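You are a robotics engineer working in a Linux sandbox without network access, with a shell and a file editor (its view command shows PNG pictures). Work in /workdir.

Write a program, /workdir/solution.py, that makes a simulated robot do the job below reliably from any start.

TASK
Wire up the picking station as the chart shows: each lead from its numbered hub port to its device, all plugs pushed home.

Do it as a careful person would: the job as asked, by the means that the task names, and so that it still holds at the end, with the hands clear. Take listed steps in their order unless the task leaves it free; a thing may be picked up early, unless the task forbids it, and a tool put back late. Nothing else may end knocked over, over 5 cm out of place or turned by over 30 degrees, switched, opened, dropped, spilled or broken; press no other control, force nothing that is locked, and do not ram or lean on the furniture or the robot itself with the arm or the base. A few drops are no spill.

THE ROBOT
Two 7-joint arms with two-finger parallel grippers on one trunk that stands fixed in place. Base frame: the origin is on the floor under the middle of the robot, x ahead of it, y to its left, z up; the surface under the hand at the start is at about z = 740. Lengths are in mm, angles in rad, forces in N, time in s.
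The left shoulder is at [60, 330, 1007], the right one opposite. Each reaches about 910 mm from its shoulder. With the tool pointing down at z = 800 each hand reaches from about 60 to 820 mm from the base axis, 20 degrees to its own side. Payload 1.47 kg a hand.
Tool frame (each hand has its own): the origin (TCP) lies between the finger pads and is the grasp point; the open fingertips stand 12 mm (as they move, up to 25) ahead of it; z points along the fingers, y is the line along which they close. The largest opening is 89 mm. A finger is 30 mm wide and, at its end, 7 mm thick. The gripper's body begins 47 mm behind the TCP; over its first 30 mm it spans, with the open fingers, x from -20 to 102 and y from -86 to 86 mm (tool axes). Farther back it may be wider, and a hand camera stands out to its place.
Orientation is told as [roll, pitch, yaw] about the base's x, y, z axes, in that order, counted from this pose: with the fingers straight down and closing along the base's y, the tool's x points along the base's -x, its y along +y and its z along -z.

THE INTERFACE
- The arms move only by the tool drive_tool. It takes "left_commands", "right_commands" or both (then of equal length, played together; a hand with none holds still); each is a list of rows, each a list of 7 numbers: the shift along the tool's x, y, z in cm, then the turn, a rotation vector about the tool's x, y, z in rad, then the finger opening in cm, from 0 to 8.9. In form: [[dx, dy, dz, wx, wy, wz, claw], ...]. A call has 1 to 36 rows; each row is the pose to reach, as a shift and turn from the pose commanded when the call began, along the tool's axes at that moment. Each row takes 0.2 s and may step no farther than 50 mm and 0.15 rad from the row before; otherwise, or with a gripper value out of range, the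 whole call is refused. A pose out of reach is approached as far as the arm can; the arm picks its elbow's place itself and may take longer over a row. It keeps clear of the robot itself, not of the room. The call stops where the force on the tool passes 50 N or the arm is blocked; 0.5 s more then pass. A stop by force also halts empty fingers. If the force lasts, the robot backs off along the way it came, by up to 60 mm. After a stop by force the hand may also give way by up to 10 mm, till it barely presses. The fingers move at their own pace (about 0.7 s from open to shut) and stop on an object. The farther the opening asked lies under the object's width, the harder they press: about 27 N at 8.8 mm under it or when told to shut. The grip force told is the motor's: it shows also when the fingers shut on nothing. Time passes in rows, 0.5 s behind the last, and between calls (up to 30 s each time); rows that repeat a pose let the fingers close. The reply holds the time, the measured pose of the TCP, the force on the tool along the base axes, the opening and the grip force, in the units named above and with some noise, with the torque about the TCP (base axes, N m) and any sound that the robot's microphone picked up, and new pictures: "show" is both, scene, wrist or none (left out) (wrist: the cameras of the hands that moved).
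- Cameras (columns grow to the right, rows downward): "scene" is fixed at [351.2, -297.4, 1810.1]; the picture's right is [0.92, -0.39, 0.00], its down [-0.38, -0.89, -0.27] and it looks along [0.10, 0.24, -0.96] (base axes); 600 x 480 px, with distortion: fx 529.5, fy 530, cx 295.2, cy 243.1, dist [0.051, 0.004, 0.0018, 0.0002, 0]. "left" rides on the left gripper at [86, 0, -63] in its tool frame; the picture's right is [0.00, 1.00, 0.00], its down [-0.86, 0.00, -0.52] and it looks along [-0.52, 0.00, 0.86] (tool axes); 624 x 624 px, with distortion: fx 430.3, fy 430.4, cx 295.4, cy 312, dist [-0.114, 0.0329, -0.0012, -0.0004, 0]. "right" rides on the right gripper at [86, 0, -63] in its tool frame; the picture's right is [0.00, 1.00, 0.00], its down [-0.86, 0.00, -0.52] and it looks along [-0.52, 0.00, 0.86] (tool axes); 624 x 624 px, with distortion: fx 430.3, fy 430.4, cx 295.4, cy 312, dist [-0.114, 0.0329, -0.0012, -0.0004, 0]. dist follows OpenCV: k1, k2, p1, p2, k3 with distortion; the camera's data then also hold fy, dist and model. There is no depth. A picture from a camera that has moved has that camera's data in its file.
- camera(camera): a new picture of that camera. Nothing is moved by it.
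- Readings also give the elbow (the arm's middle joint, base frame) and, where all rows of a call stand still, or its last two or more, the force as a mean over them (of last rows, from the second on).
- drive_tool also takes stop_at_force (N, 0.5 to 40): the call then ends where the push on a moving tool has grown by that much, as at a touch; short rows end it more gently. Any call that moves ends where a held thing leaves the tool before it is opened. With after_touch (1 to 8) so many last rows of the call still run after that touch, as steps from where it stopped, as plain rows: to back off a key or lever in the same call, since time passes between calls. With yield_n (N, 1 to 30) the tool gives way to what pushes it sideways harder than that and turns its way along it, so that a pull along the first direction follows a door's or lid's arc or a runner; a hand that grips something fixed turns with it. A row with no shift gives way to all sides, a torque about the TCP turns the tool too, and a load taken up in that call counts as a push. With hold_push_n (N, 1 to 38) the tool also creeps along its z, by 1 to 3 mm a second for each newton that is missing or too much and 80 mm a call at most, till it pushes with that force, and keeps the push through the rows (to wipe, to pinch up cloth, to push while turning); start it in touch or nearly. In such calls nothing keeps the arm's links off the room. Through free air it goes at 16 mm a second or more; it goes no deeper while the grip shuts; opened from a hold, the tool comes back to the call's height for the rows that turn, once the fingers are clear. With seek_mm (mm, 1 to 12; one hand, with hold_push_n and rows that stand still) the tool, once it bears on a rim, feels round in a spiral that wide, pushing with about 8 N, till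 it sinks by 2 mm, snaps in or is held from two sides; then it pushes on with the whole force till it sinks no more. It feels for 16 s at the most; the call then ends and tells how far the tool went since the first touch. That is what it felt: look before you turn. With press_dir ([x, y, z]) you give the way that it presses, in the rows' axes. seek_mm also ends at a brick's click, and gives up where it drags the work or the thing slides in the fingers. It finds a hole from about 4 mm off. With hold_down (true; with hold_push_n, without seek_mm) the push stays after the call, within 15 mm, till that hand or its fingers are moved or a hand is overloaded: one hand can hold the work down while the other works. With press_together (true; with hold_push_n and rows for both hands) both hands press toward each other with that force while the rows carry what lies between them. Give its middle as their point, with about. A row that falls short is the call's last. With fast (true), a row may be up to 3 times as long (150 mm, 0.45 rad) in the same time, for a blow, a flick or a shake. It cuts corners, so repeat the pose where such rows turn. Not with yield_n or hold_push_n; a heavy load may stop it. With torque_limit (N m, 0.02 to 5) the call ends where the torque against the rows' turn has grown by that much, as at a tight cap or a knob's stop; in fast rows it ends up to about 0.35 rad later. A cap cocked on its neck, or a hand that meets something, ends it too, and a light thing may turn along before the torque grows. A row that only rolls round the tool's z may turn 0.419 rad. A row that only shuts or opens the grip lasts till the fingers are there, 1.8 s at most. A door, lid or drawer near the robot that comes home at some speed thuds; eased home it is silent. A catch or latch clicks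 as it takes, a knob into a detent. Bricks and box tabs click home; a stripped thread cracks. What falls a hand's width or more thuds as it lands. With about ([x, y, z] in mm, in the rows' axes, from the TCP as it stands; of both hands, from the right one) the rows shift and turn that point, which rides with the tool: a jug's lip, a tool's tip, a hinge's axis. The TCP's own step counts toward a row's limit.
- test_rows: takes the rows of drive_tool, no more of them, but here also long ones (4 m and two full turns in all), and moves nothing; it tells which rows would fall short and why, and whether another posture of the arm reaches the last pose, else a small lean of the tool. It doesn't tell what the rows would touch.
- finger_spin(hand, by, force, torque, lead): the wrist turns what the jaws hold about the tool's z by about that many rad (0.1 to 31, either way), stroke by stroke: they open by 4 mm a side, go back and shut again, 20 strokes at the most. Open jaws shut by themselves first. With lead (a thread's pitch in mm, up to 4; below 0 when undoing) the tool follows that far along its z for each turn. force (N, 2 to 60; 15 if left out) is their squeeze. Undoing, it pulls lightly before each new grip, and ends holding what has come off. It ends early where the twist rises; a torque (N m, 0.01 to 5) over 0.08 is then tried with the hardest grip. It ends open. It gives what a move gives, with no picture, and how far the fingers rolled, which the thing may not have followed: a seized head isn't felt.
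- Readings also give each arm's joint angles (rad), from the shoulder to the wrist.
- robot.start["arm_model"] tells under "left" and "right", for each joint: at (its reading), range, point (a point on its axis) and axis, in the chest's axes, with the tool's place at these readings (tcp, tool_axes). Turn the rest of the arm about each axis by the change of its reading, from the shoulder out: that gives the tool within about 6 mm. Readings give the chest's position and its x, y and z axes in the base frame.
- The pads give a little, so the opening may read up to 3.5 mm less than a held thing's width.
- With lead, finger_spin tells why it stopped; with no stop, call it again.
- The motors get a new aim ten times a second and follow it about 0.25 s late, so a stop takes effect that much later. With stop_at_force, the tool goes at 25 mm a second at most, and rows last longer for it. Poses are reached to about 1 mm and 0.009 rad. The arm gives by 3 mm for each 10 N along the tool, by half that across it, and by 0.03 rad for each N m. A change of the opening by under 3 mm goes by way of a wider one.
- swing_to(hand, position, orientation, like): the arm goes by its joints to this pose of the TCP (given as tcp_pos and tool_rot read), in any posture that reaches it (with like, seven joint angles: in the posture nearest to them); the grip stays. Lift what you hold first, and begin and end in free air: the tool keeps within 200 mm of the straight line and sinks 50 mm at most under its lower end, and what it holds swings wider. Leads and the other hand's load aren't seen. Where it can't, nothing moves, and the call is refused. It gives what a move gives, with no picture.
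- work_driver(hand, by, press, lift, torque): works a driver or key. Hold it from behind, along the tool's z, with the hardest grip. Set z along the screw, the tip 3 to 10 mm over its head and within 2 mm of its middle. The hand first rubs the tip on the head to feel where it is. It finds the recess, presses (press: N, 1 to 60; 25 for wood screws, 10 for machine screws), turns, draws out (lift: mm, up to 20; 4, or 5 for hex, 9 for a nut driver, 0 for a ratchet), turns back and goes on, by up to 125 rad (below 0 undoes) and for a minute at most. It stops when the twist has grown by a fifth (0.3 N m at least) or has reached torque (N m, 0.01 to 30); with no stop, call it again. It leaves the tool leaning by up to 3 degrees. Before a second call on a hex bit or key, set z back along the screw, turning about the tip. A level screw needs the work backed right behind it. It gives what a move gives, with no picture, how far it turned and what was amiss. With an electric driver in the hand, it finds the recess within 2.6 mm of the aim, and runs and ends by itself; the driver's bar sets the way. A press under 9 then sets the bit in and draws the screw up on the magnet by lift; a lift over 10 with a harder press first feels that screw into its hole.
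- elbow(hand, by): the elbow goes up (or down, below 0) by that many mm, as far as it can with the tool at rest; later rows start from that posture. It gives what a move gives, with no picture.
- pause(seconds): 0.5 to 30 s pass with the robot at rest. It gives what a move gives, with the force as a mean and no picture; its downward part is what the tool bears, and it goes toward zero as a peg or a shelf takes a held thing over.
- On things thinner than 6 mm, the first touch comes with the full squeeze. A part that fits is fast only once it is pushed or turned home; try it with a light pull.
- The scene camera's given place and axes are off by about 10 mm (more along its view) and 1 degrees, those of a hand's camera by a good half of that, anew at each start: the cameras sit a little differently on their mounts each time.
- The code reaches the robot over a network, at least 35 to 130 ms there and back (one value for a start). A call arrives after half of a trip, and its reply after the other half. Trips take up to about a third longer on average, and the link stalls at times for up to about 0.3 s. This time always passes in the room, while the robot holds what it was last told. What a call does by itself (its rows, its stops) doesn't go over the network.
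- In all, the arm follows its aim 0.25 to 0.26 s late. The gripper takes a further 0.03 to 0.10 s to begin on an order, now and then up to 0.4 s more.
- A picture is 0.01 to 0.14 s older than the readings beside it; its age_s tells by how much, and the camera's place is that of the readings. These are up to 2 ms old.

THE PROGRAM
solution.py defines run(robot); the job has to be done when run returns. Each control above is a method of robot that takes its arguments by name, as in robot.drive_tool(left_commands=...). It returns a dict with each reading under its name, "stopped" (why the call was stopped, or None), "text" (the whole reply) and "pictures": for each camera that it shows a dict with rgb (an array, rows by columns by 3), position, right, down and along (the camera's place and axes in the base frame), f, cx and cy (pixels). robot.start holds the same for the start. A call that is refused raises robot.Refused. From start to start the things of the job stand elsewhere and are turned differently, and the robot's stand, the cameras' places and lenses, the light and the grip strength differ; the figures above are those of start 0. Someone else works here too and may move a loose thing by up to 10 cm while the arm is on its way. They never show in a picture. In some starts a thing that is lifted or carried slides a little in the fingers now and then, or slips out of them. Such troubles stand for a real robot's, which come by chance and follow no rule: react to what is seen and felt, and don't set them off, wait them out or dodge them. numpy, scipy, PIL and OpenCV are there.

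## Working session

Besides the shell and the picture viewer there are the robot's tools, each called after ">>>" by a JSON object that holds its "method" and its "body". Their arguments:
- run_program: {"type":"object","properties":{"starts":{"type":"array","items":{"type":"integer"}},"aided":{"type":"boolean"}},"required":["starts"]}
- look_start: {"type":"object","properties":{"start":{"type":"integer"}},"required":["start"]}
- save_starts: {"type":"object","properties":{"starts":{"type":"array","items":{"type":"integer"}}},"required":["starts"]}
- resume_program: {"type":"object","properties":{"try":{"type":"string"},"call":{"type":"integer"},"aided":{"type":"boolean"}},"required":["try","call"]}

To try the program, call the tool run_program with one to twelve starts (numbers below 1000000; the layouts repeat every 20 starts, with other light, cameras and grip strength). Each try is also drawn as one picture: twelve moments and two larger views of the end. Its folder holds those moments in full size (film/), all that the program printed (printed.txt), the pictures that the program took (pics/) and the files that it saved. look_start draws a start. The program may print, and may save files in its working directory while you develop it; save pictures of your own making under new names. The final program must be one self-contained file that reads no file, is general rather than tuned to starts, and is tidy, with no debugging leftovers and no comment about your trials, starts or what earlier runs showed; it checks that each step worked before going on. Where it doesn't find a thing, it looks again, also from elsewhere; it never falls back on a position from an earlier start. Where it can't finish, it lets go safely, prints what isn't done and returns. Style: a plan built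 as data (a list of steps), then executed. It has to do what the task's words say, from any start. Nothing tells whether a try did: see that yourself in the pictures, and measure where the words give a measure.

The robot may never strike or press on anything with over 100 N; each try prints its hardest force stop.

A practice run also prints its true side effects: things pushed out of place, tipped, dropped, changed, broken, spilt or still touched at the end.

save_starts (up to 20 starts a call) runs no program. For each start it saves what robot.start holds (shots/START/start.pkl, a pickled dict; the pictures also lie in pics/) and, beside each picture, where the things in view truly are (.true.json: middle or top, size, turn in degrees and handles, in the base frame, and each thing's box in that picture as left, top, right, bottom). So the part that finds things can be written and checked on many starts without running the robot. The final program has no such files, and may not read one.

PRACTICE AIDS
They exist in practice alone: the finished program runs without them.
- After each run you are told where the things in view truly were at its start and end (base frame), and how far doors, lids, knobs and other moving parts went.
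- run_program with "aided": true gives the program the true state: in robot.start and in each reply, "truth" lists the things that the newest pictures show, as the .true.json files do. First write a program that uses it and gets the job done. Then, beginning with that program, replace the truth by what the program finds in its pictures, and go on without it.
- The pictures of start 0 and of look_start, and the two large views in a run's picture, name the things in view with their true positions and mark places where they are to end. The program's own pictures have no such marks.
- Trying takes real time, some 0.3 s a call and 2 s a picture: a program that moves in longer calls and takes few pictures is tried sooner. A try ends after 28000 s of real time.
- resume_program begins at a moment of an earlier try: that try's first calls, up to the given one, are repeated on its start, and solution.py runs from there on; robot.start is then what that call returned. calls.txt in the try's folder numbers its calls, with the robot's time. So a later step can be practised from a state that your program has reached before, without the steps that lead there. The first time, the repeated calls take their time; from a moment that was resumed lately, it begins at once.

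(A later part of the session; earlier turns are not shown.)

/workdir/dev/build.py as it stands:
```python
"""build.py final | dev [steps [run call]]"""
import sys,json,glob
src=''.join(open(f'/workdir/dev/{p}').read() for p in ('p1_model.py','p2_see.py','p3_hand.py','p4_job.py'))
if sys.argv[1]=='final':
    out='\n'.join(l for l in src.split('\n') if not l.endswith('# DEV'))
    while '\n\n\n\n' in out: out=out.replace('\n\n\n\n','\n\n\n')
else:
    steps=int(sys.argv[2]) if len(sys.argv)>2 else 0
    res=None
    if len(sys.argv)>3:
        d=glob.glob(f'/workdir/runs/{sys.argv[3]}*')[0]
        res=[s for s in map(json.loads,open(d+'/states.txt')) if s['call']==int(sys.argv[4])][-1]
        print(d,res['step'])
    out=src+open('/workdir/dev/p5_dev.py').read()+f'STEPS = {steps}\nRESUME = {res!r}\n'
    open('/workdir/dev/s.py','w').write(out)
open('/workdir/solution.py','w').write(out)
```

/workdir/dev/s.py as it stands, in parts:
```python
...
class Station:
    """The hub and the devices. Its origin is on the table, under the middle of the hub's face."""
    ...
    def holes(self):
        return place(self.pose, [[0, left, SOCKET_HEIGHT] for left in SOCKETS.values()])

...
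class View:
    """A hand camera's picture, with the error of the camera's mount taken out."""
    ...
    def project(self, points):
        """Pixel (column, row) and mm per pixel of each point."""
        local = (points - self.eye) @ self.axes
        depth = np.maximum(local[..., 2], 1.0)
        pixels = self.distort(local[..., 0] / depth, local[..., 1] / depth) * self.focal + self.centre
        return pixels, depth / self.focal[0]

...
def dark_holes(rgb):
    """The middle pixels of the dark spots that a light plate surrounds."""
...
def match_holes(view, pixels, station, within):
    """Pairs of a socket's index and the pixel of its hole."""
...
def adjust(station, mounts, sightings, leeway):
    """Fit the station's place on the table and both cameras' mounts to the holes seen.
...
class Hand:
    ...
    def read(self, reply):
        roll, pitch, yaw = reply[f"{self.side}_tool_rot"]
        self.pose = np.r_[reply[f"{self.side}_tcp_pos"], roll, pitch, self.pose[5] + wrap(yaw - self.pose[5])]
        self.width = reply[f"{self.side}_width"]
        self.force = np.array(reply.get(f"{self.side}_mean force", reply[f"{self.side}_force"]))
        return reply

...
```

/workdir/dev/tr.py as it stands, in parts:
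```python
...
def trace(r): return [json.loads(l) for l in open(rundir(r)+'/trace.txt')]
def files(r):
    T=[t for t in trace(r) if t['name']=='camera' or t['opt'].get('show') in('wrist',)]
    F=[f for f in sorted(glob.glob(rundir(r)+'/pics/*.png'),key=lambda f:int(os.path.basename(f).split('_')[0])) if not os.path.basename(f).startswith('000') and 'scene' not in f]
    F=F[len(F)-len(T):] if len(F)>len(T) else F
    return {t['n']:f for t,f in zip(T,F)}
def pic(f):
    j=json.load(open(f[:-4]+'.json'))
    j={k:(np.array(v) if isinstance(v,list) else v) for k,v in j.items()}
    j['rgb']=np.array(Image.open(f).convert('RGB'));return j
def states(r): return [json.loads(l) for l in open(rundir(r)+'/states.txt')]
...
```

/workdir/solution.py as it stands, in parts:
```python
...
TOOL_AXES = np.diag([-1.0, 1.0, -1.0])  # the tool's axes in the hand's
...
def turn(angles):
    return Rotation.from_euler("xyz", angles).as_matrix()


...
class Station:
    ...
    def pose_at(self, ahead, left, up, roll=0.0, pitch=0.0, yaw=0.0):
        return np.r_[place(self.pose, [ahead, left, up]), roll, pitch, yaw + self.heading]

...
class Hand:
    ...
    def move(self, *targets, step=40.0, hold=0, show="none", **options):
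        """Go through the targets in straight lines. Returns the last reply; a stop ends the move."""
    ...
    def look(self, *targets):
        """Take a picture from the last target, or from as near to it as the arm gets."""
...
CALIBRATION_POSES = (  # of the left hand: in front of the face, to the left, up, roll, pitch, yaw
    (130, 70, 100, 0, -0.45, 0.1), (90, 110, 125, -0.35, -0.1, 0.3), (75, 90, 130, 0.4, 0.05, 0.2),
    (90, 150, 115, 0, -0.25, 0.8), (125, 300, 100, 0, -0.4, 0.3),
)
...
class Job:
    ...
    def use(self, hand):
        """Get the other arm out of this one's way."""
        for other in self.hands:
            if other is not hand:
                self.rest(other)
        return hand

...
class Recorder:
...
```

```bash
cd /workdir/dev; cat > c2.py <<'E'
from s import *
from tr import *
import sys
np.set_printoptions(precision=2,suppress=True,linewidth=200)
r=sys.argv[1]
F=files(r);S=states(r);st=[s for s in S if s['step'][0] in('wire','end')][0]
station=Station(*st['station']);mounts={k:np.array(h['mount']) for k,h in zip(('left','right'),st['hands'])}
print(st['station'],mounts)
T={t['n']:t for t in trace(r)}
for n,f in F.items():
    if n>=st['call']: break
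    p=pic(f);side=T[n]['side'];v=View(p,mounts[side])
    pairs=match_holes(v,dark_holes(p['rgb']),station,2.5)
    if n==min(F): print({k:v for k,v in p.items() if k!='rgb'})
    if not pairs: continue
    e=v.project(station.holes()[[i for i,_ in pairs]])[0]-[q for _,q in pairs]
    print(n,side,p.get('age_s'),' '.join(f'{i}:({a:.1f},{b:.1f})' for (i,_),(a,b) in zip(pairs,e)))
E
python3 c2.py 009_start1; python3 c2.py 007_start10; python3 tr.py pics 009_start1 460 2 3 4 5 6 8 9 10
```

```text
[643.8257641302943, -48.61312108770772, 740.1781332330168, -5.9107281508354694e-05] {'left': array([ 7.88, -1.53, -2.27,  0.  , -0.  ,  0.01]), 'right': array([-2.95,  0.27, -3.31,  0.01, -0.01,  0.01])}
{'position': array([415.3,   0.3, 858.2]), 'right': array([-0.11,  0.99,  0.  ]), 'down': array([0.54, 0.06, 0.84]), 'along': array([ 0.83,  0.09, -0.55]), 'f': 430.3, 'cx': 295.4, 'cy': 312.0, 'fy': 430.4, 'dist': array([-0.11,  0.03, -0.  , -0.  ,  0.  ]), 'model': 'radial', 'age_s': 0.13}
2 left 0.13 3:(-1.0,2.0) 4:(-0.5,1.9) 5:(0.4,1.8) 6:(1.2,1.8)
3 left 0.136 3:(-3.4,-1.3) 4:(-2.8,-1.2) 5:(-2.0,-1.0) 6:(-1.1,-0.7) 7:(-0.3,-0.3)
4 left 0.137 0:(0.6,-0.0) 1:(0.1,0.0) 2:(-0.1,-0.2) 3:(0.4,-0.5) 4:(1.6,-0.8)
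5 left 0.128 0:(0.0,-0.1) 1:(-0.2,0.1) 2:(0.4,0.5) 3:(1.7,1.6)
6 left 0.135 0:(-0.3,0.6) 1:(0.3,0.5)
8 right 0.138 4:(-0.2,-0.4) 6:(0.1,-0.3) 7:(0.1,-0.2) 8:(0.1,-0.2)
9 right 0.131 4:(0.1,0.5) 5:(-0.1,0.4) 6:(-0.1,0.3) 7:(-0.2,0.3) 8:(-0.4,0.1)
10 right 0.112 6:(-0.2,0.7) 8:(-0.2,0.5) 9:(-0.2,0.4) 11:(0.1,0.3)
11 right 0.115 8:(0.4,-0.3) 9:(0.0,-0.1) 10:(0.1,-0.1) 11:(-0.0,-0.0)
12 right 0.131 9:(0.2,-0.9) 10:(0.2,-0.8) 11:(0.1,-0.7)Traceback (most recent call last):
  File "/workdir/dev/c2.py", line 6, in <module>
    F=files(r);S=states(r);st=[s for s in S if s['step'][0] in('wire','end')][0]
                              ~~~~~~~~~~~~~~~~~~~~~~~~~~~~~~~~~~~~~~~~~~~~~~~^^^
IndexError: list index out of range
```

View /workdir/v/a.png

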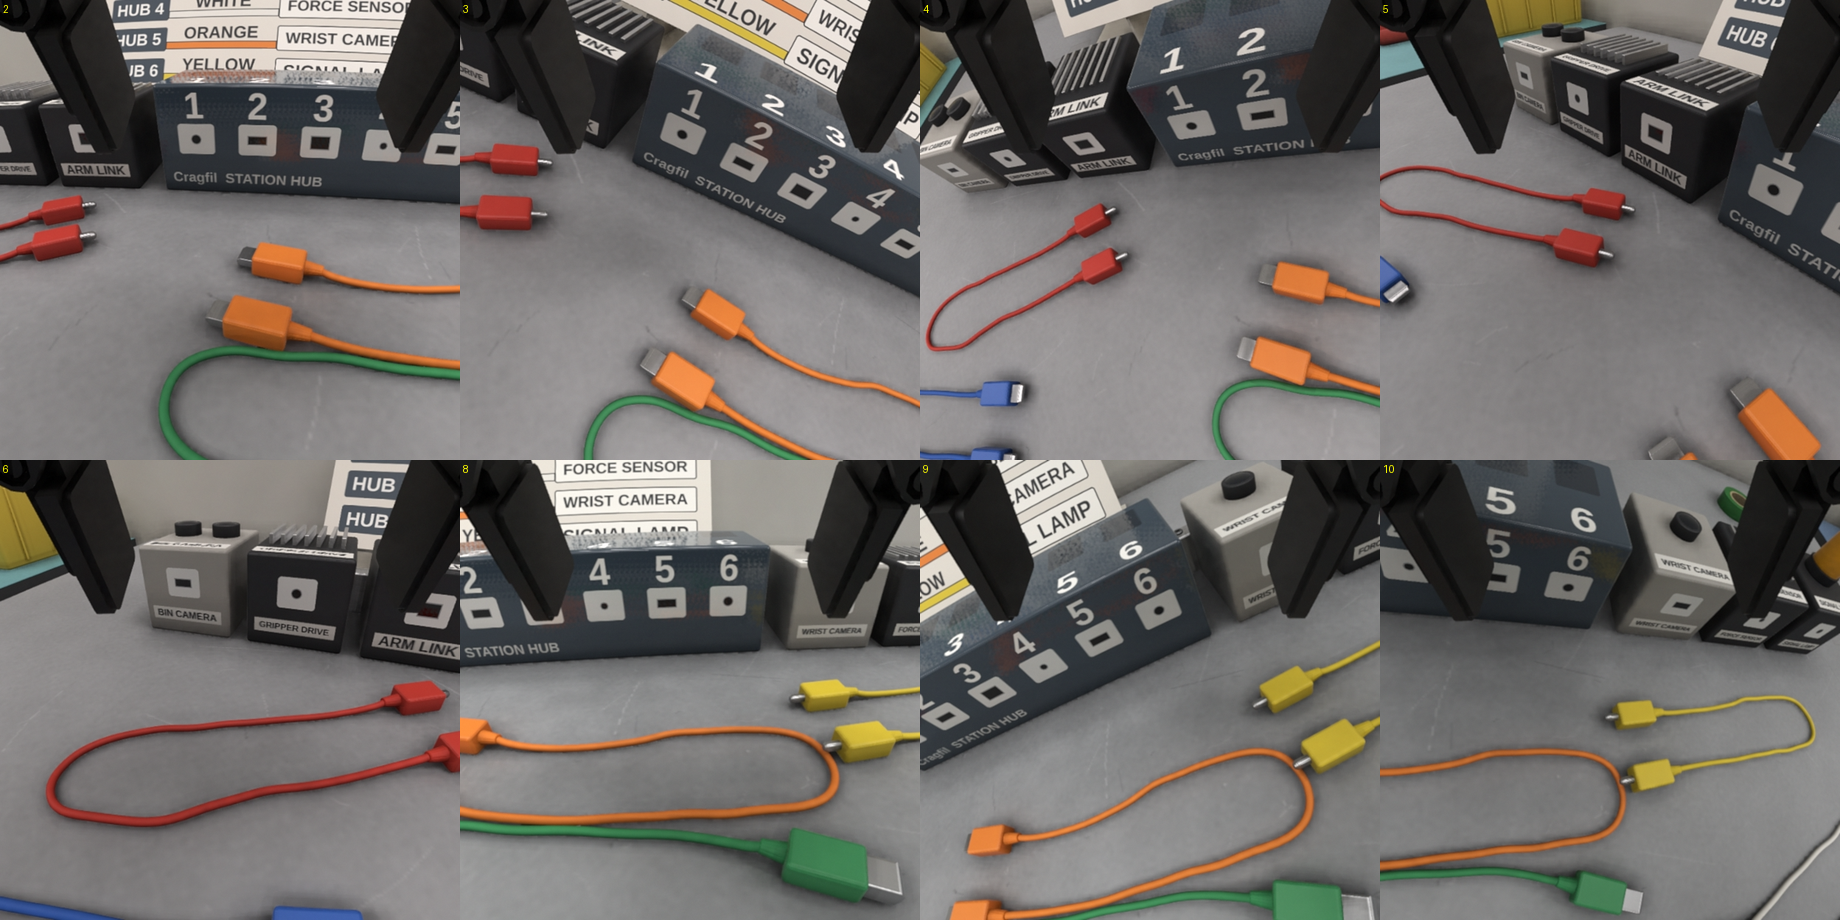

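```bash
cd /workdir/dev; python3 - <<'E'
import pickle
for i in range(0,20,3):
    s=pickle.load(open(f'/workdir/shots/{i}/start.pkl','rb'))
    print(i,[(p['f'],p.get('fy'),p['cx'],p['cy'],list(p['dist'])) for p in s['pictures'].values()])
E
cat > c3.py <<'E'
from s import *
from tr import *
import sys
np.set_printoptions(precision=2,suppress=True,linewidth=200)
TRUE={0:(645,-50),1:(645,-50),6:(495,-100),7:(495,-100),10:(595,0),3:(595,50)}
def load(r):
    F=files(r);T={t['n']:t for t in trace(r)};x,y=TRUE[int(r.split('start')[1])]
    station=Station(x,y,740,0);shots=[]
    for n,f in F.items():
        if n>13: break
        p=pic(f)
        if abs(p['along'][2])<0.98 and p['along'][0]>0.1 and p['position'][2]<980: shots.append((T[n]['side'],p,dark_holes(p['rgb'])))
    mounts={'left':np.zeros(6),'right':np.zeros(6)}
    for w in (20,8,3.5):
        si=[(s,p,match_holes(View(p,mounts[s]),h,station,w)) for s,p,h in shots];si=[s for s in si if s[2]]
        station,mounts,e=adjust(station,mounts,si,0.05)
    return si,station,mounts,(x,y)
def V(p,m,ex):
    v=View(p,m);v.focal=v.focal*(1+ex[0]);v.focal[1]*=1+ex[4];v.centre=v.centre+ex[1:3];v.lens=v.lens+[ex[3],0,0,0,0];return v
for r in sys.argv[1:]:
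    si,station,mounts,tr=load(r)
    for name,pri in (('none',[1e-6]*5),('f',[.03,1e-6,1e-6,1e-6,1e-6]),('f c',[.03,8,8,1e-6,1e-6]),('f c k',[.03,8,8,.03,1e-6]),('all',[.03,8,8,.03,.01])):
        sl=np.tile(np.r_[6,6,6,.012,.012,.012,pri],2)
        def err(x):
            st=Station(x[0],x[1],740,x[2]);H=st.holes();m=dict(zip(('left','right'),(x[3:]*sl).reshape(2,11)))
            return np.concatenate([(V(p,m[s][:6],m[s][6:]).project(H[[i for i,_ in q]])[0]-[a for _,a in q]).ravel() for s,p,q in si])
        x=np.r_[station.pose[:2],0,np.r_[mounts['left'],np.zeros(5),mounts['right'],np.zeros(5)]/sl]
        o=least_squares(lambda x:np.r_[err(x),.3*x[3:]],x,loss='soft_l1',x_scale=np.r_[6,6,.01,np.ones(22)]);x=o.x
        e=err(x);m=(x[3:]*sl).reshape(2,11)*[1,1,1,1e3,1e3,1e3,100,1,1,100,100]
        C=np.sqrt(np.diag(np.linalg.inv(o.jac.T@o.jac)))*.3
        print(r,name.ljust(6),'st',x[:2]-tr,'%.4f'%x[2],'sd',C[:2],'rms %.2f'%e.std(),m[0].round(1),m[1].round(1))
E
python3 c3.py 009_start1 008_start0 007_start10 007_start3 007_start7
```

```text
0 [(529.5, 530.0, 295.2, 243.1, [np.float64(0.051), np.float64(0.004), np.float64(0.0018), np.float64(0.0002), np.float64(0.0)]), (430.3, 430.4, 295.4, 312.0, [np.float64(-0.114), np.float64(0.0329), np.float64(-0.0012), np.float64(-0.0004), np.float64(0.0)]), (430.3, 430.4, 295.4, 312.0, [np.float64(-0.114), np.float64(0.0329), np.float64(-0.0012), np.float64(-0.0004), np.float64(0.0)])]
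3 [(558.3, 558.8, 295.2, 243.1, [np.float64(0.051), np.float64(0.004), np.float64(0.0018), np.float64(0.0002), np.float64(0.0)]), (430.3, 430.4, 295.4, 312.0, [np.float64(-0.114), np.float64(0.0329), np.float64(-0.0012), np.float64(-0.0004), np.float64(0.0)]), (430.3, 430.4, 295.4, 312.0, [np.float64(-0.114), np.float64(0.0329), np.float64(-0.0012), np.float64(-0.0004), np.float64(0.0)])]
6 [(540.7, 541.2, 295.2, 243.1, [np.float64(0.051), np.float64(0.004), np.float64(0.0018), np.float64(0.0002), np.float64(0.0)]), (430.3, 430.4, 295.4, 312.0, [np.float64(-0.114), np.float64(0.0329), np.float64(-0.0012), np.float64(-0.0004), np.float64(0.0)]), (430.3, 430.4, 295.4, 312.0, [np.float64(-0.114), np.float64(0.0329), np.float64(-0.0012), np.float64(-0.0004), np.float64(0.0)])]
9 [(556.6, 557.2, 295.2, 243.1, [np.float64(0.051), np.float64(0.004), np.float64(0.0018), np.float64(0.0002), np.float64(0.0)]), (430.3, 430.4, 295.4, 312.0, [np.float64(-0.114), np.float64(0.0329), np.float64(-0.0012), np.float64(-0.0004), np.float64(0.0)]), (430.3, 430.4, 295.4, 312.0, [np.float64(-0.114), np.float64(0.0329), np.float64(-0.0012), np.float64(-0.0004), np.float64(0.0)])]
12 [(556.0, 556.6, 295.2, 243.1, [np.float64(0.051), np.float64(0.004), np.float64(0.0018), np.float64(0.0002), np.float64(0.0)]), (430.3, 430.4, 295.4, 312.0, [np.float64(-0.114), np.float64(0.0329), np.float64(-0.0012), np.float64(-0.0004), np.float64(0.0)]), (430.3, 430.4, 295.4, 312.0, [np.float64(-0.114), np.float64(0.0329), np.float64(-0.0012), np.float64(-0.0004), np.float64(0.0)])]
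15 [(552.5, 553.1, 295.2, 243.1, [np.float64(0.051), np.float64(0.004), np.float64(0.0018), np.float64(0.0002), np.float64(0.0)]), (430.3, 430.4, 295.4, 312.0, [np.float64(-0.114), np.float64(0.0329), np.float64(-0.0012), np.float64(-0.0004), np.float64(0.0)]), (430.3, 430.4, 295.4, 312.0, [np.float64(-0.114), np.float64(0.0329), np.float64(-0.0012), np.float64(-0.0004), np.float64(0.0)])]
18 [(546.1, 546.6, 295.2, 243.1, [np.float64(0.051), np.float64(0.004), np.float64(0.0018), np.float64(0.0002), np.float64(0.0)]), (430.3, 430.4, 295.4, 312.0, [np.float64(-0.114), np.float64(0.0329), np.float64(-0.0012), np.float64(-0.0004), np.float64(0.0)]), (430.3, 430.4, 295.4, 312.0, [np.float64(-0.114), np.float64(0.0329), np.float64(-0.0012), np.float64(-0.0004), np.float64(0.0)])]
009_start1 none   st [-0.99  1.45] -0.0006 sd [0.12 0.15] rms 0.82 [ 7.6 -0.9 -1.8  6.  -1.2  6.8 -0.  -0.   0.  -0.  -0. ] [-2.7  0.2 -3.1  8.  -9.2  9.2  0.   0.   0.  -0.   0. ]
009_start1 f      st [-1.07  1.64] -0.0003 sd [0.11 0.15] rms 0.76 [ 8.4  0.   3.9 10.2 -4.4  6.3 -2.3  0.  -0.   0.  -0. ] [-2.6 -0.  -4.4  7.  -9.3  9.   0.5  0.  -0.  -0.   0. ]
009_start1 f c    st [-1.03  1.63] -0.0002 sd [0.13 0.15] rms 0.76 [ 8.   0.   4.3 12.1 -6.2  6.4 -2.4 -1.4 -0.9  0.  -0. ] [ -2.8  -0.2  -5.    9.5 -11.1   9.    0.7  -1.2  -1.3  -0.    0. ]
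009_start1 f c k  st [-1.17  1.72] 0.0005 sd [0.14 0.15] rms 0.70 [ 7.1  0.2  9.4 23.  -9.8  6.  -5.4 -4.7 -4.5  2.6 -0. ] [ -3.1  -0.2  -5.5  10.1 -13.7   8.6   1.   -3.   -1.5  -0.3   0. ]
009_start1 all    st [-1.09  1.7 ] -0.0001 sd [0.14 0.16] rms 0.61 [  5.3  -0.6   8.9  50.2  -5.    3.   -5.5  -5.4 -15.2   2.9  -1.9] [ -3.2  -0.2  -5.5   7.9 -13.9   8.9   0.9  -3.2  -0.8  -0.3   0.2]
008_start0 none   st [0.4  0.34] 0.0005 sd [0.11 0.14] rms 0.58 [-1.8 -0.3  4.  -9.5  6.7  2.7 -0.   0.  -0.   0.  -0. ] [-2.8 -0.1  7.1 -0.2  8.4  3.6  0.   0.  -0.   0.   0. ]
008_start0 f      st [0.29 0.37] 0.0006 sd [0.12 0.14] rms 0.56 [-1.4  0.2  6.8 -7.1  5.   2.8 -1.2 -0.  -0.   0.  -0. ] [-2.8 -0.2  7.3 -0.1  8.5  3.6 -0.1 -0.  -0.   0.   0. ]
008_start0 f c    st [0.57 0.32] 0.0001 sd [0.13 0.14] rms 0.51 [-0.8 -0.8  3.7  7.7 15.3  1.8 -0.3  5.9 -8.2  0.  -0. ] [-3.3 -0.5  5.5  6.   1.5  4.6  0.4 -4.1 -3.3 -0.   0. ]
008_start0 f c k  st [0.44 0.45] 0.0009 sd [0.14 0.14] rms 0.46 [-1.9 -0.4  9.1  8.9  3.   2.1 -3.  -1.9 -7.6  1.9 -0. ] [-3.5 -0.3  5.   6.8 -1.3  4.   0.6 -5.7 -3.3 -0.4  0. ]
008_start0 all    st [0.43 0.22] 0.0002 sd [0.14 0.16] rms 0.44 [-2.4 -0.5  8.4 13.1  3.7  2.1 -2.7 -1.9 -9.1  1.6 -0.5] [-3.9 -0.3  5.5  4.9 -2.   3.2  0.3 -6.2 -2.9 -0.3  0.6]
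007_start10 none   st [ 0.14 -0.47] 0.0030 sd [0.11 0.13] rms 0.46 [ 8.1  6.6 -1.6 -2.9 -7.4  3.5 -0.  -0.  -0.  -0.   0. ] [ 3.3  0.8 -5.5 -5.3  2.   1.4 -0.  -0.   0.  -0.   0. ]
007_start10 f      st [-0.05 -0.44] 0.0030 sd [0.12 0.14] rms 0.43 [ 8.4  7.   1.  -0.9 -8.6  3.5 -1.1  0.  -0.   0.   0. ] [ 3.   1.  -3.3 -3.9  3.2  1.5 -0.9 -0.   0.   0.   0. ]
007_start10 f c    st [ 0.03 -0.39] 0.0030 sd [0.13 0.14] rms 0.40 [ 7.7  6.4  0.2 13.1 -8.3  3.4 -0.9 -1.2 -7.2  0.  -0. ] [ 3.1  0.9 -3.7 -2.1  2.7  1.3 -0.8 -0.2 -0.9  0.   0. ]
007_start10 f c k  st [-0.02 -0.38] 0.0027 sd [0.13 0.14] rms 0.37 [  8.2   6.3  -0.3  21.5  -2.2   3.1  -1.3   2.3 -10.6   1.   -0. ] [ 3.6  1.  -1.8 -1.4  6.3  1.4 -1.7  2.2 -1.   0.7  0. ]
007_start10 all    st [ 0.   -0.45] 0.0023 sd [0.13 0.14] rms 0.35 [  7.7   6.1  -0.7  30.2   0.3   2.   -1.2   2.8 -14.    1.   -0.6] [ 3.5  1.  -1.6 -3.2  6.5  1.3 -1.8  2.3 -0.3  0.8  0.2]
007_start3 none   st [-0.5 -0.4] 0.0011 sd [0.1  0.13] rms 0.23 [-2.8  6.8 -1.8  2.8  3.9 -1.5 -0.  -0.   0.   0.  -0. ] [-0.7 -8.7  1.9  9.6 -4.2 -4.3 -0.  -0.   0.  -0.  -0. ]
007_start3 f      st [-0.52 -0.4 ] 0.0011 sd [0.11 0.13] rms 0.23 [-2.8  6.8 -1.6  2.9  3.8 -1.6 -0.1  0.  -0.   0.  -0. ] [-0.8 -8.7  2.3  9.9 -4.  -4.3 -0.2 -0.   0.  -0.  -0. ]
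007_start3 f c    st [-0.48 -0.38] 0.0008 sd [0.13 0.13] rms 0.22 [-2.3  6.5 -2.8  8.5  8.  -1.8  0.2  2.8 -2.9  0.  -0. ] [-0.6 -8.6  2.5  7.7 -3.5 -4.2 -0.2  0.5  1.1 -0.  -0. ]
007_start3 f c k  st [-0.5  -0.37] 0.0009 sd [0.13 0.14] rms 0.22 [-2.4  6.5 -2.2  8.8  6.6 -1.8 -0.1  1.9 -2.9  0.2 -0. ] [-0.6 -8.5  2.5  7.7 -3.4 -4.3 -0.2  0.4  1.1 -0.  -0. ]
007_start3 all    st [-0.48 -0.35] 0.0009 sd [0.13 0.14] rms 0.21 [-2.5  6.6 -2.2 10.8  6.8 -2.2 -0.   1.8 -3.5  0.1 -0.2] [-0.3 -8.6  2.5 11.4 -3.4 -4.  -0.2  0.9 -0.2 -0.1 -0.3]
007_start7 none   st [-0.5  -0.56] 0.0005 sd [0.1  0.13] rms 0.28 [ 5.1  2.5 -3.2 11.8  3.7 -6.4 -0.  -0.   0.   0.  -0. ] [  1.5   0.4  -5.5   7.1   4.5 -12.5  -0.    0.   -0.   -0.   -0. ]
007_start7 f      st [-0.53 -0.56] 0.0005 sd [0.11 0.14] rms 0.28 [ 5.2  2.6 -2.7 12.   3.4 -6.4 -0.2  0.  -0.   0.  -0. ] [  1.4   0.5  -5.2   7.2   4.6 -12.5  -0.1   0.    0.   -0.   -0. ]
007_start7 f c    st [-0.44 -0.54] 0.0002 sd [0.13 0.14] rms 0.26 [ 5.6  2.5 -4.1 20.7  7.3 -6.4  0.2  2.3 -4.1  0.  -0. ] [  1.2   0.4  -5.8   6.3   2.1 -11.9   0.1  -1.6   0.3  -0.   -0. ]
007_start7 f c k  st [-0.48 -0.5 ] 0.0006 sd [0.14 0.14] rms 0.25 [ 5.   2.5 -1.9 21.1  2.6 -6.5 -0.9 -0.8 -3.9  0.7 -0. ] [  1.1   0.4  -6.2   5.9   1.5 -12.2   0.3  -2.1   0.4  -0.2  -0. ]
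007_start7 all    st [-0.49 -0.62] 0.0003 sd [0.13 0.15] rms 0.22 [ 4.7  2.3 -2.1 24.5  3.7 -7.  -0.7 -0.5 -5.3  0.5 -0.6] [  1.1   0.4  -5.9   6.5   1.6 -11.7   0.2  -2.    0.4  -0.2  -0.1]
```

```bash
cd /workdir/dev; python3 build.py dev; cat >> ../solution.py <<'E'

def run(robot):
    robot = Recorder(robot)
    job = Job(robot)
    job.station = Station(645, -50, 740, 0)
    hand = job.use(job.hands[0])
    mirror = np.array([-1, hand.sign, 1, hand.sign, 1, hand.sign])
    for pose in CALIBRATION_POSES[:4]:
        pics = [hand.look(job.station.pose_at(*(mirror * pose))).picture]
        print("pose", hand.pose)
        pics.append(robot.camera(camera="left")["pictures"]["left"])
        robot.pause(seconds=2)
        pics.append(robot.camera(camera="left")["pictures"]["left"])
        for p in pics:
            v = View(p); pairs = match_holes(v, dark_holes(p["rgb"]), job.station, 15)
            e = v.project(job.station.holes()[[i for i, _ in pairs]])[0] - [q for _, q in pairs]
            print(p["position"], p["along"] * 1000, p["right"] * 1000, p["age_s"], " ".join(f"{i}:({a:.1f},{b:.1f})" for (i, _), (a, b) in zip(pairs, e)))
    hand.move(np.array([400, 330, 900, 0, 0, np.pi]))
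    first = True
    for z in (768, 855):
        for bearing in (-0.9, 0, 0.6):
            for rel in (0.8, 1.57, 3.14, 4.7, 5.5):
                poses = [np.r_[hand.shoulder + s * np.array([np.cos(bearing), np.sin(bearing)]), z, 0, 0, bearing + rel] for s in range(320, 170, -10)]
                poses = list(np.linspace(hand.aim, poses[0], 5)[1:-1]) + poses
                axes = turn(hand.aim[3:]) @ TOOL_AXES
                rows = [[*((pose[:3] - hand.aim[:3]) @ axes / 10).tolist(), *Rotation.from_matrix(axes.T @ turn(pose[3:]) @ TOOL_AXES).as_rotvec().tolist(), 2.7] for pose in poses]
                try:
                    r = robot.r.test_rows(left_commands=rows)
                    if first: print(r); first = False
                    print(z, bearing, rel, r["text"][:330].replace("\n", " | "))
                except robot.Refused as e: print("refused", e)
E
```

```text
(no output)
```

>>> {"method": "run_program", "body": {"starts": [1]}}

```text
start 1: the program ran to its end; ended at 29 s after 48 calls; force stops 0; side effects: none; picture: runs/010_start1/film.png
truly, at the start (base frame, mm): blue lead middle [406.0, 312.0, 742.0]; blue plug middle [412.0, 192.0, 746.0], turned -167.0 degrees; blue plug middle [455.0, 202.0, 746.0], turned -167.0 degrees; red lead middle [522.0, 253.0, 742.0]; red plug middle [558.0, 138.0, 746.0], turned -152.0 degrees; red plug middle [596.0, 158.0, 746.0], turned -152.0 degrees; green lead middle [471.0, -48.0, 742.0]; green plug middle [425.0, -155.0, 746.0], turned 155.0 degrees; green plug middle [465.0, -173.0, 746.0], turned 155.0 degrees; orange lead middle [521.0, -113.0, 742.0]; orange plug middle [509.0, 9.0, 746.0], turned -12.0 degrees; orange plug middle [552.0, 0.0, 746.0], turned -12.0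 degrees; white lead middle [422.0, -364.0, 742.0]; white plug middle [371.0, -252.0, 746.0], turned 14.0 degrees; white plug middle [414.0, -241.0, 746.0], turned 14.0 degrees; yellow lead middle [558.0, -336.0, 742.0]
truly, at the end (base frame, mm): blue lead middle [406.0, 312.0, 742.0]; blue plug middle [412.0, 192.0, 746.0], turned -167.0 degrees; blue plug middle [455.0, 202.0, 746.0], turned -167.0 degrees; red lead middle [522.0, 253.0, 742.0]; red plug middle [558.0, 138.0, 746.0], turned -152.0 degrees; red plug middle [596.0, 158.0, 746.0], turned -152.0 degrees; green lead middle [471.0, -48.0, 742.0]; green plug middle [425.0, -155.0, 746.0], turned 155.0 degrees; green plug middle [465.0, -173.0, 746.0], turned 155.0 degrees; orange lead middle [521.0, -113.0, 742.0]; orange plug middle [509.0, 9.0, 746.0], turned -12.0 degrees; orange plug middle [552.0, 0.0, 746.0], turned -12.0 degrees; white lead middle [422.0, -364.0, 742.0]; white plug middle [371.0, -252.0, 746.0], turned 14.0 degrees; white plug middle [414.0, -241.0, 746.0], turned 14.0 degrees; yellow lead middle [558.0, -336.0, 742.0]
3.4) 2:(10.2,-4.2) 3:(12.1,-5.3)
[486.1  29.9 893.7] [ 492.9  508.6 -705.9] [-715.2  698.9    4.1] 0.125 0:(6.8,-3.0) 1:(8.3,-3.6) 2:(10.4,-4.4) 3:(12.5,-5.6)
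[486.1  29.7 893.7] [ 492.8  508.5 -706.1] [-714.9  699.2    4.6] 0.108 0:(6.5,-2.8) 1:(7.9,-3.4) 2:(10.0,-4.2) 3:(12.0,-5.4)
{'stopped': None, 'text': "left hand would fall short: row 8, 9, 10, 11, 12, 13, 14, 15, 16, 17, 18 (row 8: the arm would meet the robot's body; short by 7.0 mm and 0.0 rad; another posture of the arm reaches the last pose)", 'left hand would fall short': "row 8, 9, 10, 11, 12, 13, 14, 15, 16, 17, 18 (row 8: the arm would meet the robot's body; short by 7.0 mm and 0.0 rad; another posture of the arm reaches the last pose)", 'pictures': {}}
768 -0.9 0.8 left hand would fall short: row 8, 9, 10, 11, 12, 13, 14, 15, 16, 17, 18 (row 8: the arm would meet the robot's body; short by 7.0 mm and 0.0 rad; another posture of the arm reaches the last pose)
768 -0.9 1.57 every row is in reach
768 -0.9 3.14 every row is in reach
768 -0.9 4.7 every row is in reach
768 -0.9 5.5 left hand would fall short: row 18 (row 18: the arm would meet the robot's body; short by 10.0 mm and 0.0 rad; another posture of the arm reaches the last pose)
768 0 0.8 every row is in reach
768 0 1.57 every row is in reach
768 0 3.14 every row is in reach
768 0 4.7 every row is in reach
768 0 5.5 left hand would fall short: row 18 (row 18: the arm would meet the robot's body; short by 10.0 mm and 0.0 rad; another posture of the arm reaches the last pose)
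768 0.6 0.8 every row is in reach
768 0.6 1.57 every row is in reach
768 0.6 3.14 every row is in reach
768 0.6 4.7 every row is in reach
768 0.6 5.5 left hand would fall short: row 17, 18 (row 17: the arm would meet the robot's body; short by 6.0 mm and 0.0 rad; another posture of the arm reaches the last pose)
855 -0.9 0.8 left hand would fall short: row 14, 15, 16, 17, 18 (row 14: the arm would meet the robot's body; short by 6.0 mm and 0.0 rad; another posture of the arm reaches the last pose)
855 -0.9 1.57 every row is in reach
855 -0.9 3.14 every row is in reach
855 -0.9 4.7 every row is in reach
855 -0.9 5.5 every row is in reach
855 0 0.8 every row is in reach
855 0 1.57 every row is in reach
855 0 3.14 every row is in reach
855 0 4.7 every row is in reach
855 0 5.5 every row is in reach
855 0.6 0.8 every row is in reach
855 0.6 1.57 every row is in reach
855 0.6 3.14 every row is in reach
855 0.6 4.7 every row is in reach
855 0.6 5.5 every row is in reach
```

```bash
cd /workdir/dev; head -16 ../runs/010*/printed.txt; python3 - <<'E'
import sys,pickle; sys.path.insert(0,'/workdir/dev')
from tr import *
for t in trace('010'): print(t['n'],t['name'],t.get('joint angles'),t.get('tcp_pos'),t.get('tool_rot'))
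E
```

```text
pose [514.9   20.1  840.3    0.    -0.45   0.1 ]
[410.7  10.4 858.4] [ 833.6   85.9 -545.5] [-100.8  994.9    2.6] 0.136 3:(9.6,-2.7) 4:(10.1,-3.1) 5:(10.5,-3.6)
[410.7  10.4 858.3] [ 833.7   85.7 -545.4] [-100.6  994.9    2.5] 0.137 3:(8.6,-2.6) 4:(9.0,-3.1) 5:(9.2,-3.6)
[410.7  10.6 858.4] [ 833.9   85.3 -545.3] [-100.5  994.9    2. ] 0.11 3:(8.4,-2.8) 4:(8.8,-3.3) 5:(9.1,-3.8)
pose [555.    59.8  865.3   -0.35  -0.1    0.3 ]
[461.5  54.  914.3] [ 655.5 -105.7 -747.7] [-244.6  907.  -342.7] 0.127 3:(8.1,-4.5) 4:(8.3,-4.8) 5:(8.3,-5.1) 6:(8.3,-5.4)
[461.4  53.8 914.3] [ 655.5 -105.9 -747.7] [-244.2  907.1 -342.6] 0.137 3:(9.3,-3.7) 4:(9.5,-3.9) 5:(9.6,-4.2) 6:(9.6,-4.4)
[461.4  53.9 914.2] [ 655.8 -105.3 -747.5] [-244.2  907.3 -342.1] 0.111 3:(8.6,-4.3) 4:(8.8,-4.6) 5:(8.9,-4.9) 6:(8.9,-5.1)
pose [570.1   39.8  869.9    0.4    0.05   0.2 ]
[494.3  -0.1 930.9] [ 399.2  423.6 -813.1] [-163.3  905.5  391.7] 0.115 0:(7.5,-1.3) 2:(9.6,-2.8) 3:(11.0,-3.7) 4:(11.9,-4.3)
[494.3  -0.2 931.3] [ 399.8  423.2 -813.1] [-163.4  905.7  391.1] 0.116 0:(7.5,-1.9) 2:(9.4,-3.9) 3:(11.0,-5.1) 4:(12.3,-5.9)
[494.3  -0.2 931.2] [ 399.5  422.5 -813.5] [-163.   906.   390.6] 0.132 0:(7.7,-1.5) 2:(9.6,-3.1) 3:(10.9,-4.0) 4:(11.9,-4.7)
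pose [554.4  100.1  854.3    0.    -0.24   0.8 ]
[486.   30.  893.6] [ 492.7  508.8 -705.9] [-715.4  698.7    4.2] 0.124 0:(6.7,-2.9) 1:(8.1,-3.4) 2:(10.2,-4.2) 3:(12.1,-5.3)
[486.1  29.9 893.7] [ 492.9  508.6 -705.9] [-715.2  698.9    4.1] 0.125 0:(6.8,-3.0) 1:(8.3,-3.6) 2:(10.4,-4.4) 3:(12.5,-5.6)
[486.1  29.7 893.7] [ 492.8  508.5 -706.1] [-714.9  699.2    4.6] 0.108 0:(6.5,-2.8) 1:(7.9,-3.4) 2:(10.0,-4.2) 3:(12.0,-5.4)
1 drive_tool [0.696, -1.086, -0.641, 2.423, -0.56, 1.686, -1.651] [300.2, -430.5, 1039.4] [0.002, 0.0, -1.201]
2 drive_tool [0.813, 0.293, -0.169, 2.175, -0.663, 0.428, -1.81] [514.9, 20.1, 840.3] [0.003, -0.451, 0.1]
3 camera None None None
4 pause [0.698, -1.082, -0.641, 2.421, -0.56, 1.686, -1.651] [300.6, -430.3, 1039.7] [0.0, 0.0, -1.199]
5 camera None None None
6 drive_tool [0.251, 0.274, 0.222, 2.128, 0.298, 0.449, -2.653] [555.0, 59.8, 865.3] [-0.353, -0.101, 0.3]
7 camera None None None
8 pause [0.698, -1.082, -0.641, 2.421, -0.56, 1.686, -1.651] [300.6, -430.3, 1039.7] [0.0, 0.0, -1.199]
9 camera None None None
10 drive_tool [0.613, 0.784, 0.002, 1.169, -0.239, 1.522, -2.285] [570.1, 39.8, 869.9] [0.403, 0.051, 0.201]
11 camera None None None
12 pause [0.698, -1.084, -0.639, 2.421, -0.56, 1.688, -1.651] [300.0, -430.4, 1040.1] [0.0, 0.0, -1.201]
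13 camera None None None
14 drive_tool [0.616, 0.347, -0.115, 1.962, -0.279, 0.794, -1.644] [554.4, 100.1, 854.3] [0.003, -0.244, 0.796]
15 camera None None None
16 pause [0.698, -1.084, -0.639, 2.421, -0.56, 1.688, -1.651] [300.0, -430.2, 1040.1] [0.0, 0.0, -1.199]
17 camera None None None
18 drive_tool [0.356, -0.377, -0.347, 2.602, -0.161, 0.897, 0.134] [399.9, 329.4, 899.5] [0.002, 0.005, -3.138]
```

```bash
cd /workdir/dev; cat > c4.py <<'E'
from s import *
from tr import *
np.set_printoptions(precision=2,suppress=True,linewidth=200)
st=Station(645,-50,740,0)
def shots(r,ns):
    F=files(r);out=[]
    for n in ns:
        p=pic(F[n]);q=match_holes(View(p),dark_holes(p['rgb']),st,15);out.append((r[:3],n,p,q))
    return out
A=shots('010',[2,3,5,6,7,9,10,11,13,14,15,17]);B=shots('009_start1',[2,3,4,5,6])
for name,S in (('010',A),('009',B),('both',A+B)):
  for free in (0,1):
    def err(x,S=S): 
        H=Station(645+free*x[6],-50+free*x[7],740+free*x[8],0).holes()
        return [View(p,x[:6]).project(H[[i for i,_ in q]])[0]-[a for _,a in q] for _,_,p,q in S]
    x=least_squares(lambda x:np.r_[np.concatenate(err(x)).ravel(),x[6:]*.01],np.zeros(9),x_scale=[6,6,6,.01,.01,.01,1,1,1]).x
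    print(name,free,x*[1,1,1,1e3,1e3,1e3,1,1,1],'rms',np.concatenate(err(x)).std())
    if name=='both':
      for (r,n,p,q),e in zip(S,err(x)): print('  ',r,n,p['position'],' '.join(f'{i}:({a:.1f},{b:.1f})' for (i,_),(a,b) in zip(q,e)))
E
python3 c4.py
```

```text
010 0 [ 4.46 -1.27 -0.2   3.46  4.11  4.33  0.    0.    0.  ] rms 0.6635683200337371
010 1 [ 4.98 -1.59  1.42  4.69  4.33  5.34  0.04  0.69 -1.51] rms 0.38459333299855525
009 0 [ 5.27 -0.25 -1.63  7.52  1.98  7.94  0.    0.    0.  ] rms 1.1488316317087812
009 1 [ 7.9  -1.34  1.75  7.4   0.45  7.39 -0.34  2.7  -2.65] rms 0.46211189174373823
both 0 [ 4.83 -0.85 -0.75  5.24  3.17  5.88  0.    0.    0.  ] rms 0.8911930616341494
   010 2 [410.7  10.4 858.4] 3:(0.3,0.6) 4:(0.8,0.6) 5:(1.4,0.5)
   010 3 [410.7  10.4 858.3] 3:(-0.7,0.6) 4:(-0.3,0.6) 5:(0.1,0.6)
   010 5 [410.7  10.6 858.4] 3:(-0.9,0.4) 4:(-0.5,0.4) 5:(-0.0,0.4)
   010 6 [461.5  54.  914.3] 3:(-2.1,-0.9) 4:(-1.7,-0.8) 5:(-1.3,-0.6) 6:(-0.9,-0.4)
   010 7 [461.4  53.8 914.3] 3:(-0.9,-0.1) 4:(-0.5,0.1) 5:(0.0,0.3) 6:(0.4,0.5)
   010 9 [461.4  53.9 914.2] 3:(-1.6,-0.7) 4:(-1.2,-0.6) 5:(-0.7,-0.4) 6:(-0.3,-0.2)
   010 10 [494.3  -0.1 930.9] 0:(0.2,0.2) 2:(0.5,0.1) 3:(0.8,0.2) 4:(1.3,0.1)
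   010 11 [494.3  -0.2 931.3] 0:(0.2,-0.4) 2:(0.3,-0.9) 3:(0.8,-1.2) 4:(1.7,-1.5)
   010 13 [494.3  -0.2 931.2] 0:(0.4,0.1) 2:(0.5,-0.1) 3:(0.7,-0.1) 4:(1.4,-0.3)
   010 14 [486.   30.  893.6] 0:(0.1,-0.4) 1:(0.0,-0.4) 2:(0.3,-0.3) 3:(0.7,0.0)
   010 15 [486.1  29.9 893.7] 0:(0.2,-0.5) 1:(0.2,-0.5) 2:(0.6,-0.5) 3:(1.0,-0.3)
   010 17 [486.1  29.7 893.7] 0:(-0.1,-0.3) 1:(-0.1,-0.3) 2:(0.2,-0.4) 3:(0.5,-0.2)
   009 2 [415.3   0.3 858.2] 3:(-0.3,2.0) 4:(0.0,2.0) 5:(0.5,2.0) 6:(0.9,2.0)
   009 3 [466.5  45.  914.3] 3:(-2.5,-1.8) 4:(-2.1,-1.7) 5:(-1.8,-1.6) 6:(-1.4,-1.4) 7:(-1.1,-1.2)
   009 4 [499.2  -8.9 930.8] 0:(0.7,0.8) 1:(0.6,1.1) 2:(0.7,1.2) 3:(0.9,1.5) 4:(1.5,1.6)
   009 5 [490.9  19.9 893.6] 0:(-0.1,-0.2) 1:(-0.2,-0.2) 2:(0.1,-0.1) 3:(0.2,0.2)
   009 6 [424.3 210.  863.4] 0:(0.0,0.6) 1:(0.3,0.6)
both 1 [ 5.82 -1.3   1.47  6.27  3.18  6.57  0.02  1.23 -1.87] rms 0.5681633158042085
   010 2 [410.7  10.4 858.4] 3:(1.0,-0.3) 4:(1.1,-0.3) 5:(1.2,-0.3)
   010 3 [410.7  10.4 858.3] 3:(0.0,-0.2) 4:(0.0,-0.2) 5:(-0.0,-0.2)
   010 5 [410.7  10.6 858.4] 3:(-0.2,-0.4) 4:(-0.2,-0.4) 5:(-0.1,-0.4)
   010 6 [461.5  54.  914.3] 3:(-0.5,-0.1) 4:(-0.5,-0.1) 5:(-0.5,-0.1) 6:(-0.4,0.0)
   010 7 [461.4  53.8 914.3] 3:(0.8,0.7) 4:(0.8,0.8) 5:(0.8,0.9) 6:(0.9,1.0)
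   010 9 [461.4  53.9 914.2] 3:(0.0,0.1) 4:(0.0,0.1) 5:(0.1,0.1) 6:(0.2,0.3)
   010 10 [494.3  -0.1 930.9] 0:(-0.3,0.1) 2:(-0.4,0.0) 3:(-0.5,0.1) 4:(-0.1,-0.0)
   010 11 [494.3  -0.2 931.3] 0:(-0.3,-0.6) 2:(-0.6,-1.0) 3:(-0.4,-1.3) 4:(0.3,-1.6)
   010 13 [494.3  -0.2 931.2] 0:(-0.0,-0.1) 2:(-0.4,-0.2) 3:(-0.5,-0.2) 4:(-0.1,-0.4)
   010 14 [486.   30.  893.6] 0:(0.2,-0.1) 1:(-0.0,-0.1) 2:(0.0,-0.1) 3:(-0.0,0.1)
   010 15 [486.1  29.9 893.7] 0:(0.3,-0.2) 1:(0.2,-0.2) 2:(0.3,-0.3) 3:(0.4,-0.2)
   010 17 [486.1  29.7 893.7] 0:(0.0,-0.1) 1:(-0.2,-0.1) 2:(-0.1,-0.2) 3:(-0.1,-0.1)
   009 2 [415.3   0.3 858.2] 3:(0.4,1.1) 4:(0.4,1.2) 5:(0.5,1.2) 6:(0.5,1.2)
   009 3 [466.5  45.  914.3] 3:(-0.7,-1.0) 4:(-0.8,-1.0) 5:(-0.9,-1.0) 6:(-0.9,-0.9) 7:(-0.9,-0.8)
   009 4 [499.2  -8.9 930.8] 0:(0.2,0.7) 1:(0.0,0.9) 2:(-0.1,1.1) 3:(-0.3,1.4) 4:(0.1,1.5)
   009 5 [490.9  19.9 893.6] 0:(0.0,0.1) 1:(-0.2,0.1) 2:(-0.2,0.1) 3:(-0.4,0.2)
   009 6 [424.3 210.  863.4] 0:(0.7,0.1) 1:(0.4,0.1)
```

```bash
cd /workdir/dev; cat > c5.py <<'E'
exec(open('c3.py').read().split('for r in sys.argv')[0])
for r in sys.argv[1:]:
    si,station,mounts,tr=load(r);n=len(si)
    for name,pri in (('none',[1e-6]*5),('f',[.02,1e-6,1e-6,1e-6,1e-6]),('f c k',[.02,5,5,.02,1e-6])):
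        sl=np.tile(np.r_[5,5,5,.008,.008,.008,pri],2)
        def err(x):
            st=Station(x[0],x[1],740,x[2]);H=st.holes();m=dict(zip(('left','right'),(x[3:25]*sl).reshape(2,11)));w=x[25:].reshape(n,6)*[.2,.2,.2,.001,.001,.001]
            return np.concatenate([(V(p,m[s][:6]+wi,m[s][6:]).project(H[[i for i,_ in q]])[0]-[a for _,a in q]).ravel() for (s,p,q),wi in zip(si,w)])
        x=np.r_[station.pose[:2],0,np.r_[mounts['left'],np.zeros(5),mounts['right'],np.zeros(5)]/sl,np.zeros(6*n)]
        o=least_squares(lambda x:np.r_[err(x)/.12,x[3:]],x,x_scale=np.r_[6,6,.01,np.ones(22+6*n)]);x=o.x
        e=err(x);m=(x[3:25]*sl).reshape(2,11)*[1,1,1,1e3,1e3,1e3,100,1,1,100,100]
        C=np.sqrt(np.diag(np.linalg.inv(o.jac.T@o.jac)))
        print(r,name.ljust(6),'st',x[:2]-tr,'%.4f'%x[2],'sd',C[:2],C[3:6]*5,'rms %.2f w %.2f'%(e.std(),x[25:].std()),m[0,:10].round(1),m[1,:10].round(1))
E
python3 c5.py 009_start1 008_start0 007_start10 007_start3 007_start7 007_start6
```

```text
009_start1 none   st [-0.78  1.21] -0.0001 sd [0.28 0.3 ] [0.36 0.39 0.24] rms 0.05 w 0.88 [ 5.9 -0.5 -0.2  5.7  3.7  5.8  0.   0.  -0.   0. ] [-3.1  0.2 -2.9  7.  -8.3  9.4  0.   0.  -0.   0. ]
009_start1 f      st [-0.74  1.28] -0.0002 sd [0.29 0.32] [0.43 0.41 0.57] rms 0.05 w 0.87 [ 5.9 -0.5 -0.3  5.7  3.8  5.9  0.   0.   0.   0. ] [-2.9  0.1 -3.4  6.8 -8.7  9.5  0.2 -0.  -0.   0. ]
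009_start1 f c k  st [-0.88  1.39] -0.0001 sd [0.3  0.36] [0.66 0.45 0.9 ] rms 0.04 w 0.84 [ 6.5 -0.6 -0.5  7.9  6.6  5.4 -0.   2.2 -1.   0.1] [-2.8 -0.1 -3.4  8.8 -8.1  9.5  0.1  0.3 -1.1  0.1]
008_start0 none   st [0.75 0.36] 0.0001 sd [0.29 0.3 ] [0.36 0.39 0.24] rms 0.05 w 0.61 [-2.   0.3  4.5 -8.5  7.4  5.3  0.   0.   0.   0. ] [-2.3  0.3  7.   0.9  6.6  3.4 -0.   0.  -0.   0. ]
008_start0 f      st [0.75 0.33] 0.0002 sd [0.29 0.32] [0.42 0.4  0.56] rms 0.05 w 0.61 [-2.   0.2  4.4 -8.6  7.5  5.3  0.  -0.   0.   0. ] [-2.3  0.3  7.1  1.   6.6  3.4 -0.  -0.  -0.   0. ]
008_start0 f c k  st [0.69 0.19] 0.0001 sd [0.3  0.36] [0.67 0.45 0.87] rms 0.05 w 0.57 [-2.3 -0.1  4.6 -3.3  6.8  5.3 -0.2 -0.7 -2.7  0.2] [-3.1  0.4  6.7  1.   3.2  3.8  0.1 -2.6  0.3 -0.1]
007_start10 none   st [-0.01 -0.15] 0.0017 sd [0.29 0.31] [0.35 0.42 0.25] rms 0.04 w 0.57 [ 8.5  6.6 -1.  -3.7 -7.7  4.9  0.   0.   0.   0. ] [ 3.7  0.4 -5.8 -5.5  1.2  1.8  0.  -0.   0.   0. ]
007_start10 f      st [ 0.02 -0.2 ] 0.0017 sd [0.29 0.33] [0.41 0.43 0.62] rms 0.04 w 0.56 [ 8.3  6.6 -1.4 -3.9 -7.3  4.8  0.2 -0.   0.   0. ] [ 3.7  0.4 -5.8 -5.5  1.2  1.8  0.  -0.   0.   0. ]
007_start10 f c k  st [ 0.12 -0.46] 0.0016 sd [0.31 0.37] [0.68 0.49 0.73] rms 0.04 w 0.51 [ 7.4  6.4 -1.3  1.  -8.5  5.   0.1 -1.7 -2.6  0.1] [ 3.1  0.4 -5.9 -3.2 -0.6  2.1 -0.  -1.4 -1.1  0. ]
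007_start3 none   st [-0.7  -0.21] 0.0009 sd [0.29 0.31] [0.38 0.41 0.24] rms 0.05 w 0.36 [-2.4  6.5 -1.5  1.6  2.6 -1.9  0.  -0.  -0.   0. ] [-0.5 -8.9  1.9  9.5 -4.6 -3.7  0.   0.  -0.   0. ]
007_start3 f      st [-0.65 -0.25] 0.0010 sd [0.3  0.34] [0.44 0.43 0.64] rms 0.05 w 0.35 [-2.5  6.4 -2.   1.3  3.  -1.9  0.2  0.   0.  -0. ] [-0.5 -8.9  1.6  9.4 -4.8 -3.7  0.1 -0.   0.  -0. ]
007_start3 f c k  st [-0.63 -0.28] 0.0009 sd [0.31 0.37] [0.7  0.47 1.01] rms 0.05 w 0.34 [-2.8  6.4 -1.8  3.1  1.8 -1.8  0.1 -1.1 -0.9  0. ] [-0.6 -9.   1.3 10.2 -5.9 -3.6  0.3 -0.7 -0.5 -0.1]
007_start7 none   st [-0.74 -0.4 ] -0.0001 sd [0.3  0.32] [0.38 0.43 0.24] rms 0.06 w 0.45 [ 5.4  2.6 -2.9 12.   3.4 -5.6  0.  -0.   0.   0. ] [  1.7   0.2  -5.5   7.    4.1 -11.5   0.   -0.    0.    0. ]
007_start7 f      st [-0.63 -0.4 ] -0.0001 sd [0.31 0.34] [0.43 0.44 0.6 ] rms 0.05 w 0.42 [ 5.2  2.7 -3.7 12.   3.9 -5.5  0.3 -0.  -0.  -0. ] [  1.8   0.2  -6.    6.6   3.7 -11.5   0.3   0.   -0.   -0. ]
007_start7 f c k  st [-0.6  -0.53] -0.0003 sd [0.32 0.37] [0.7  0.47 0.98] rms 0.05 w 0.40 [ 4.8  2.6 -3.8 14.1  2.9 -5.2  0.4 -1.1 -1.3 -0.1] [  1.5   0.2  -6.4   7.8   1.9 -11.2   0.4  -1.1  -0.6  -0.1]
007_start6 none   st [-0.99  0.63] -0.0016 sd [0.39 0.35] [0.44 0.44 0.28] rms 0.05 w 0.49 [ 1.5  1.9  0.4 -3.8  0.3  1.9  0.   0.  -0.   0. ] [-4.9  1.6 -2.6  9.4 -2.4 -1.7  0.  -0.  -0.  -0. ]
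007_start6 f      st [-0.83  0.41] -0.0012 sd [0.41 0.38] [0.59 0.47 0.72] rms 0.05 w 0.45 [ 0.9  1.6 -0.6 -4.8  1.9  1.4  0.5 -0.   0.  -0. ] [-5.1  1.8 -2.5  9.5 -2.  -2.1  0.   0.  -0.  -0. ]
007_start6 f c k  st [-0.7   0.33] -0.0015 sd [0.42 0.42] [0.79 0.52 1.08] rms 0.04 w 0.43 [ 0.4  1.7 -0.5 -3.9 -0.8  1.8  0.5 -1.9 -0.7 -0.2] [-4.8  1.9 -2.   6.1  0.2 -2.  -0.   1.6  1.5 -0.1]
```

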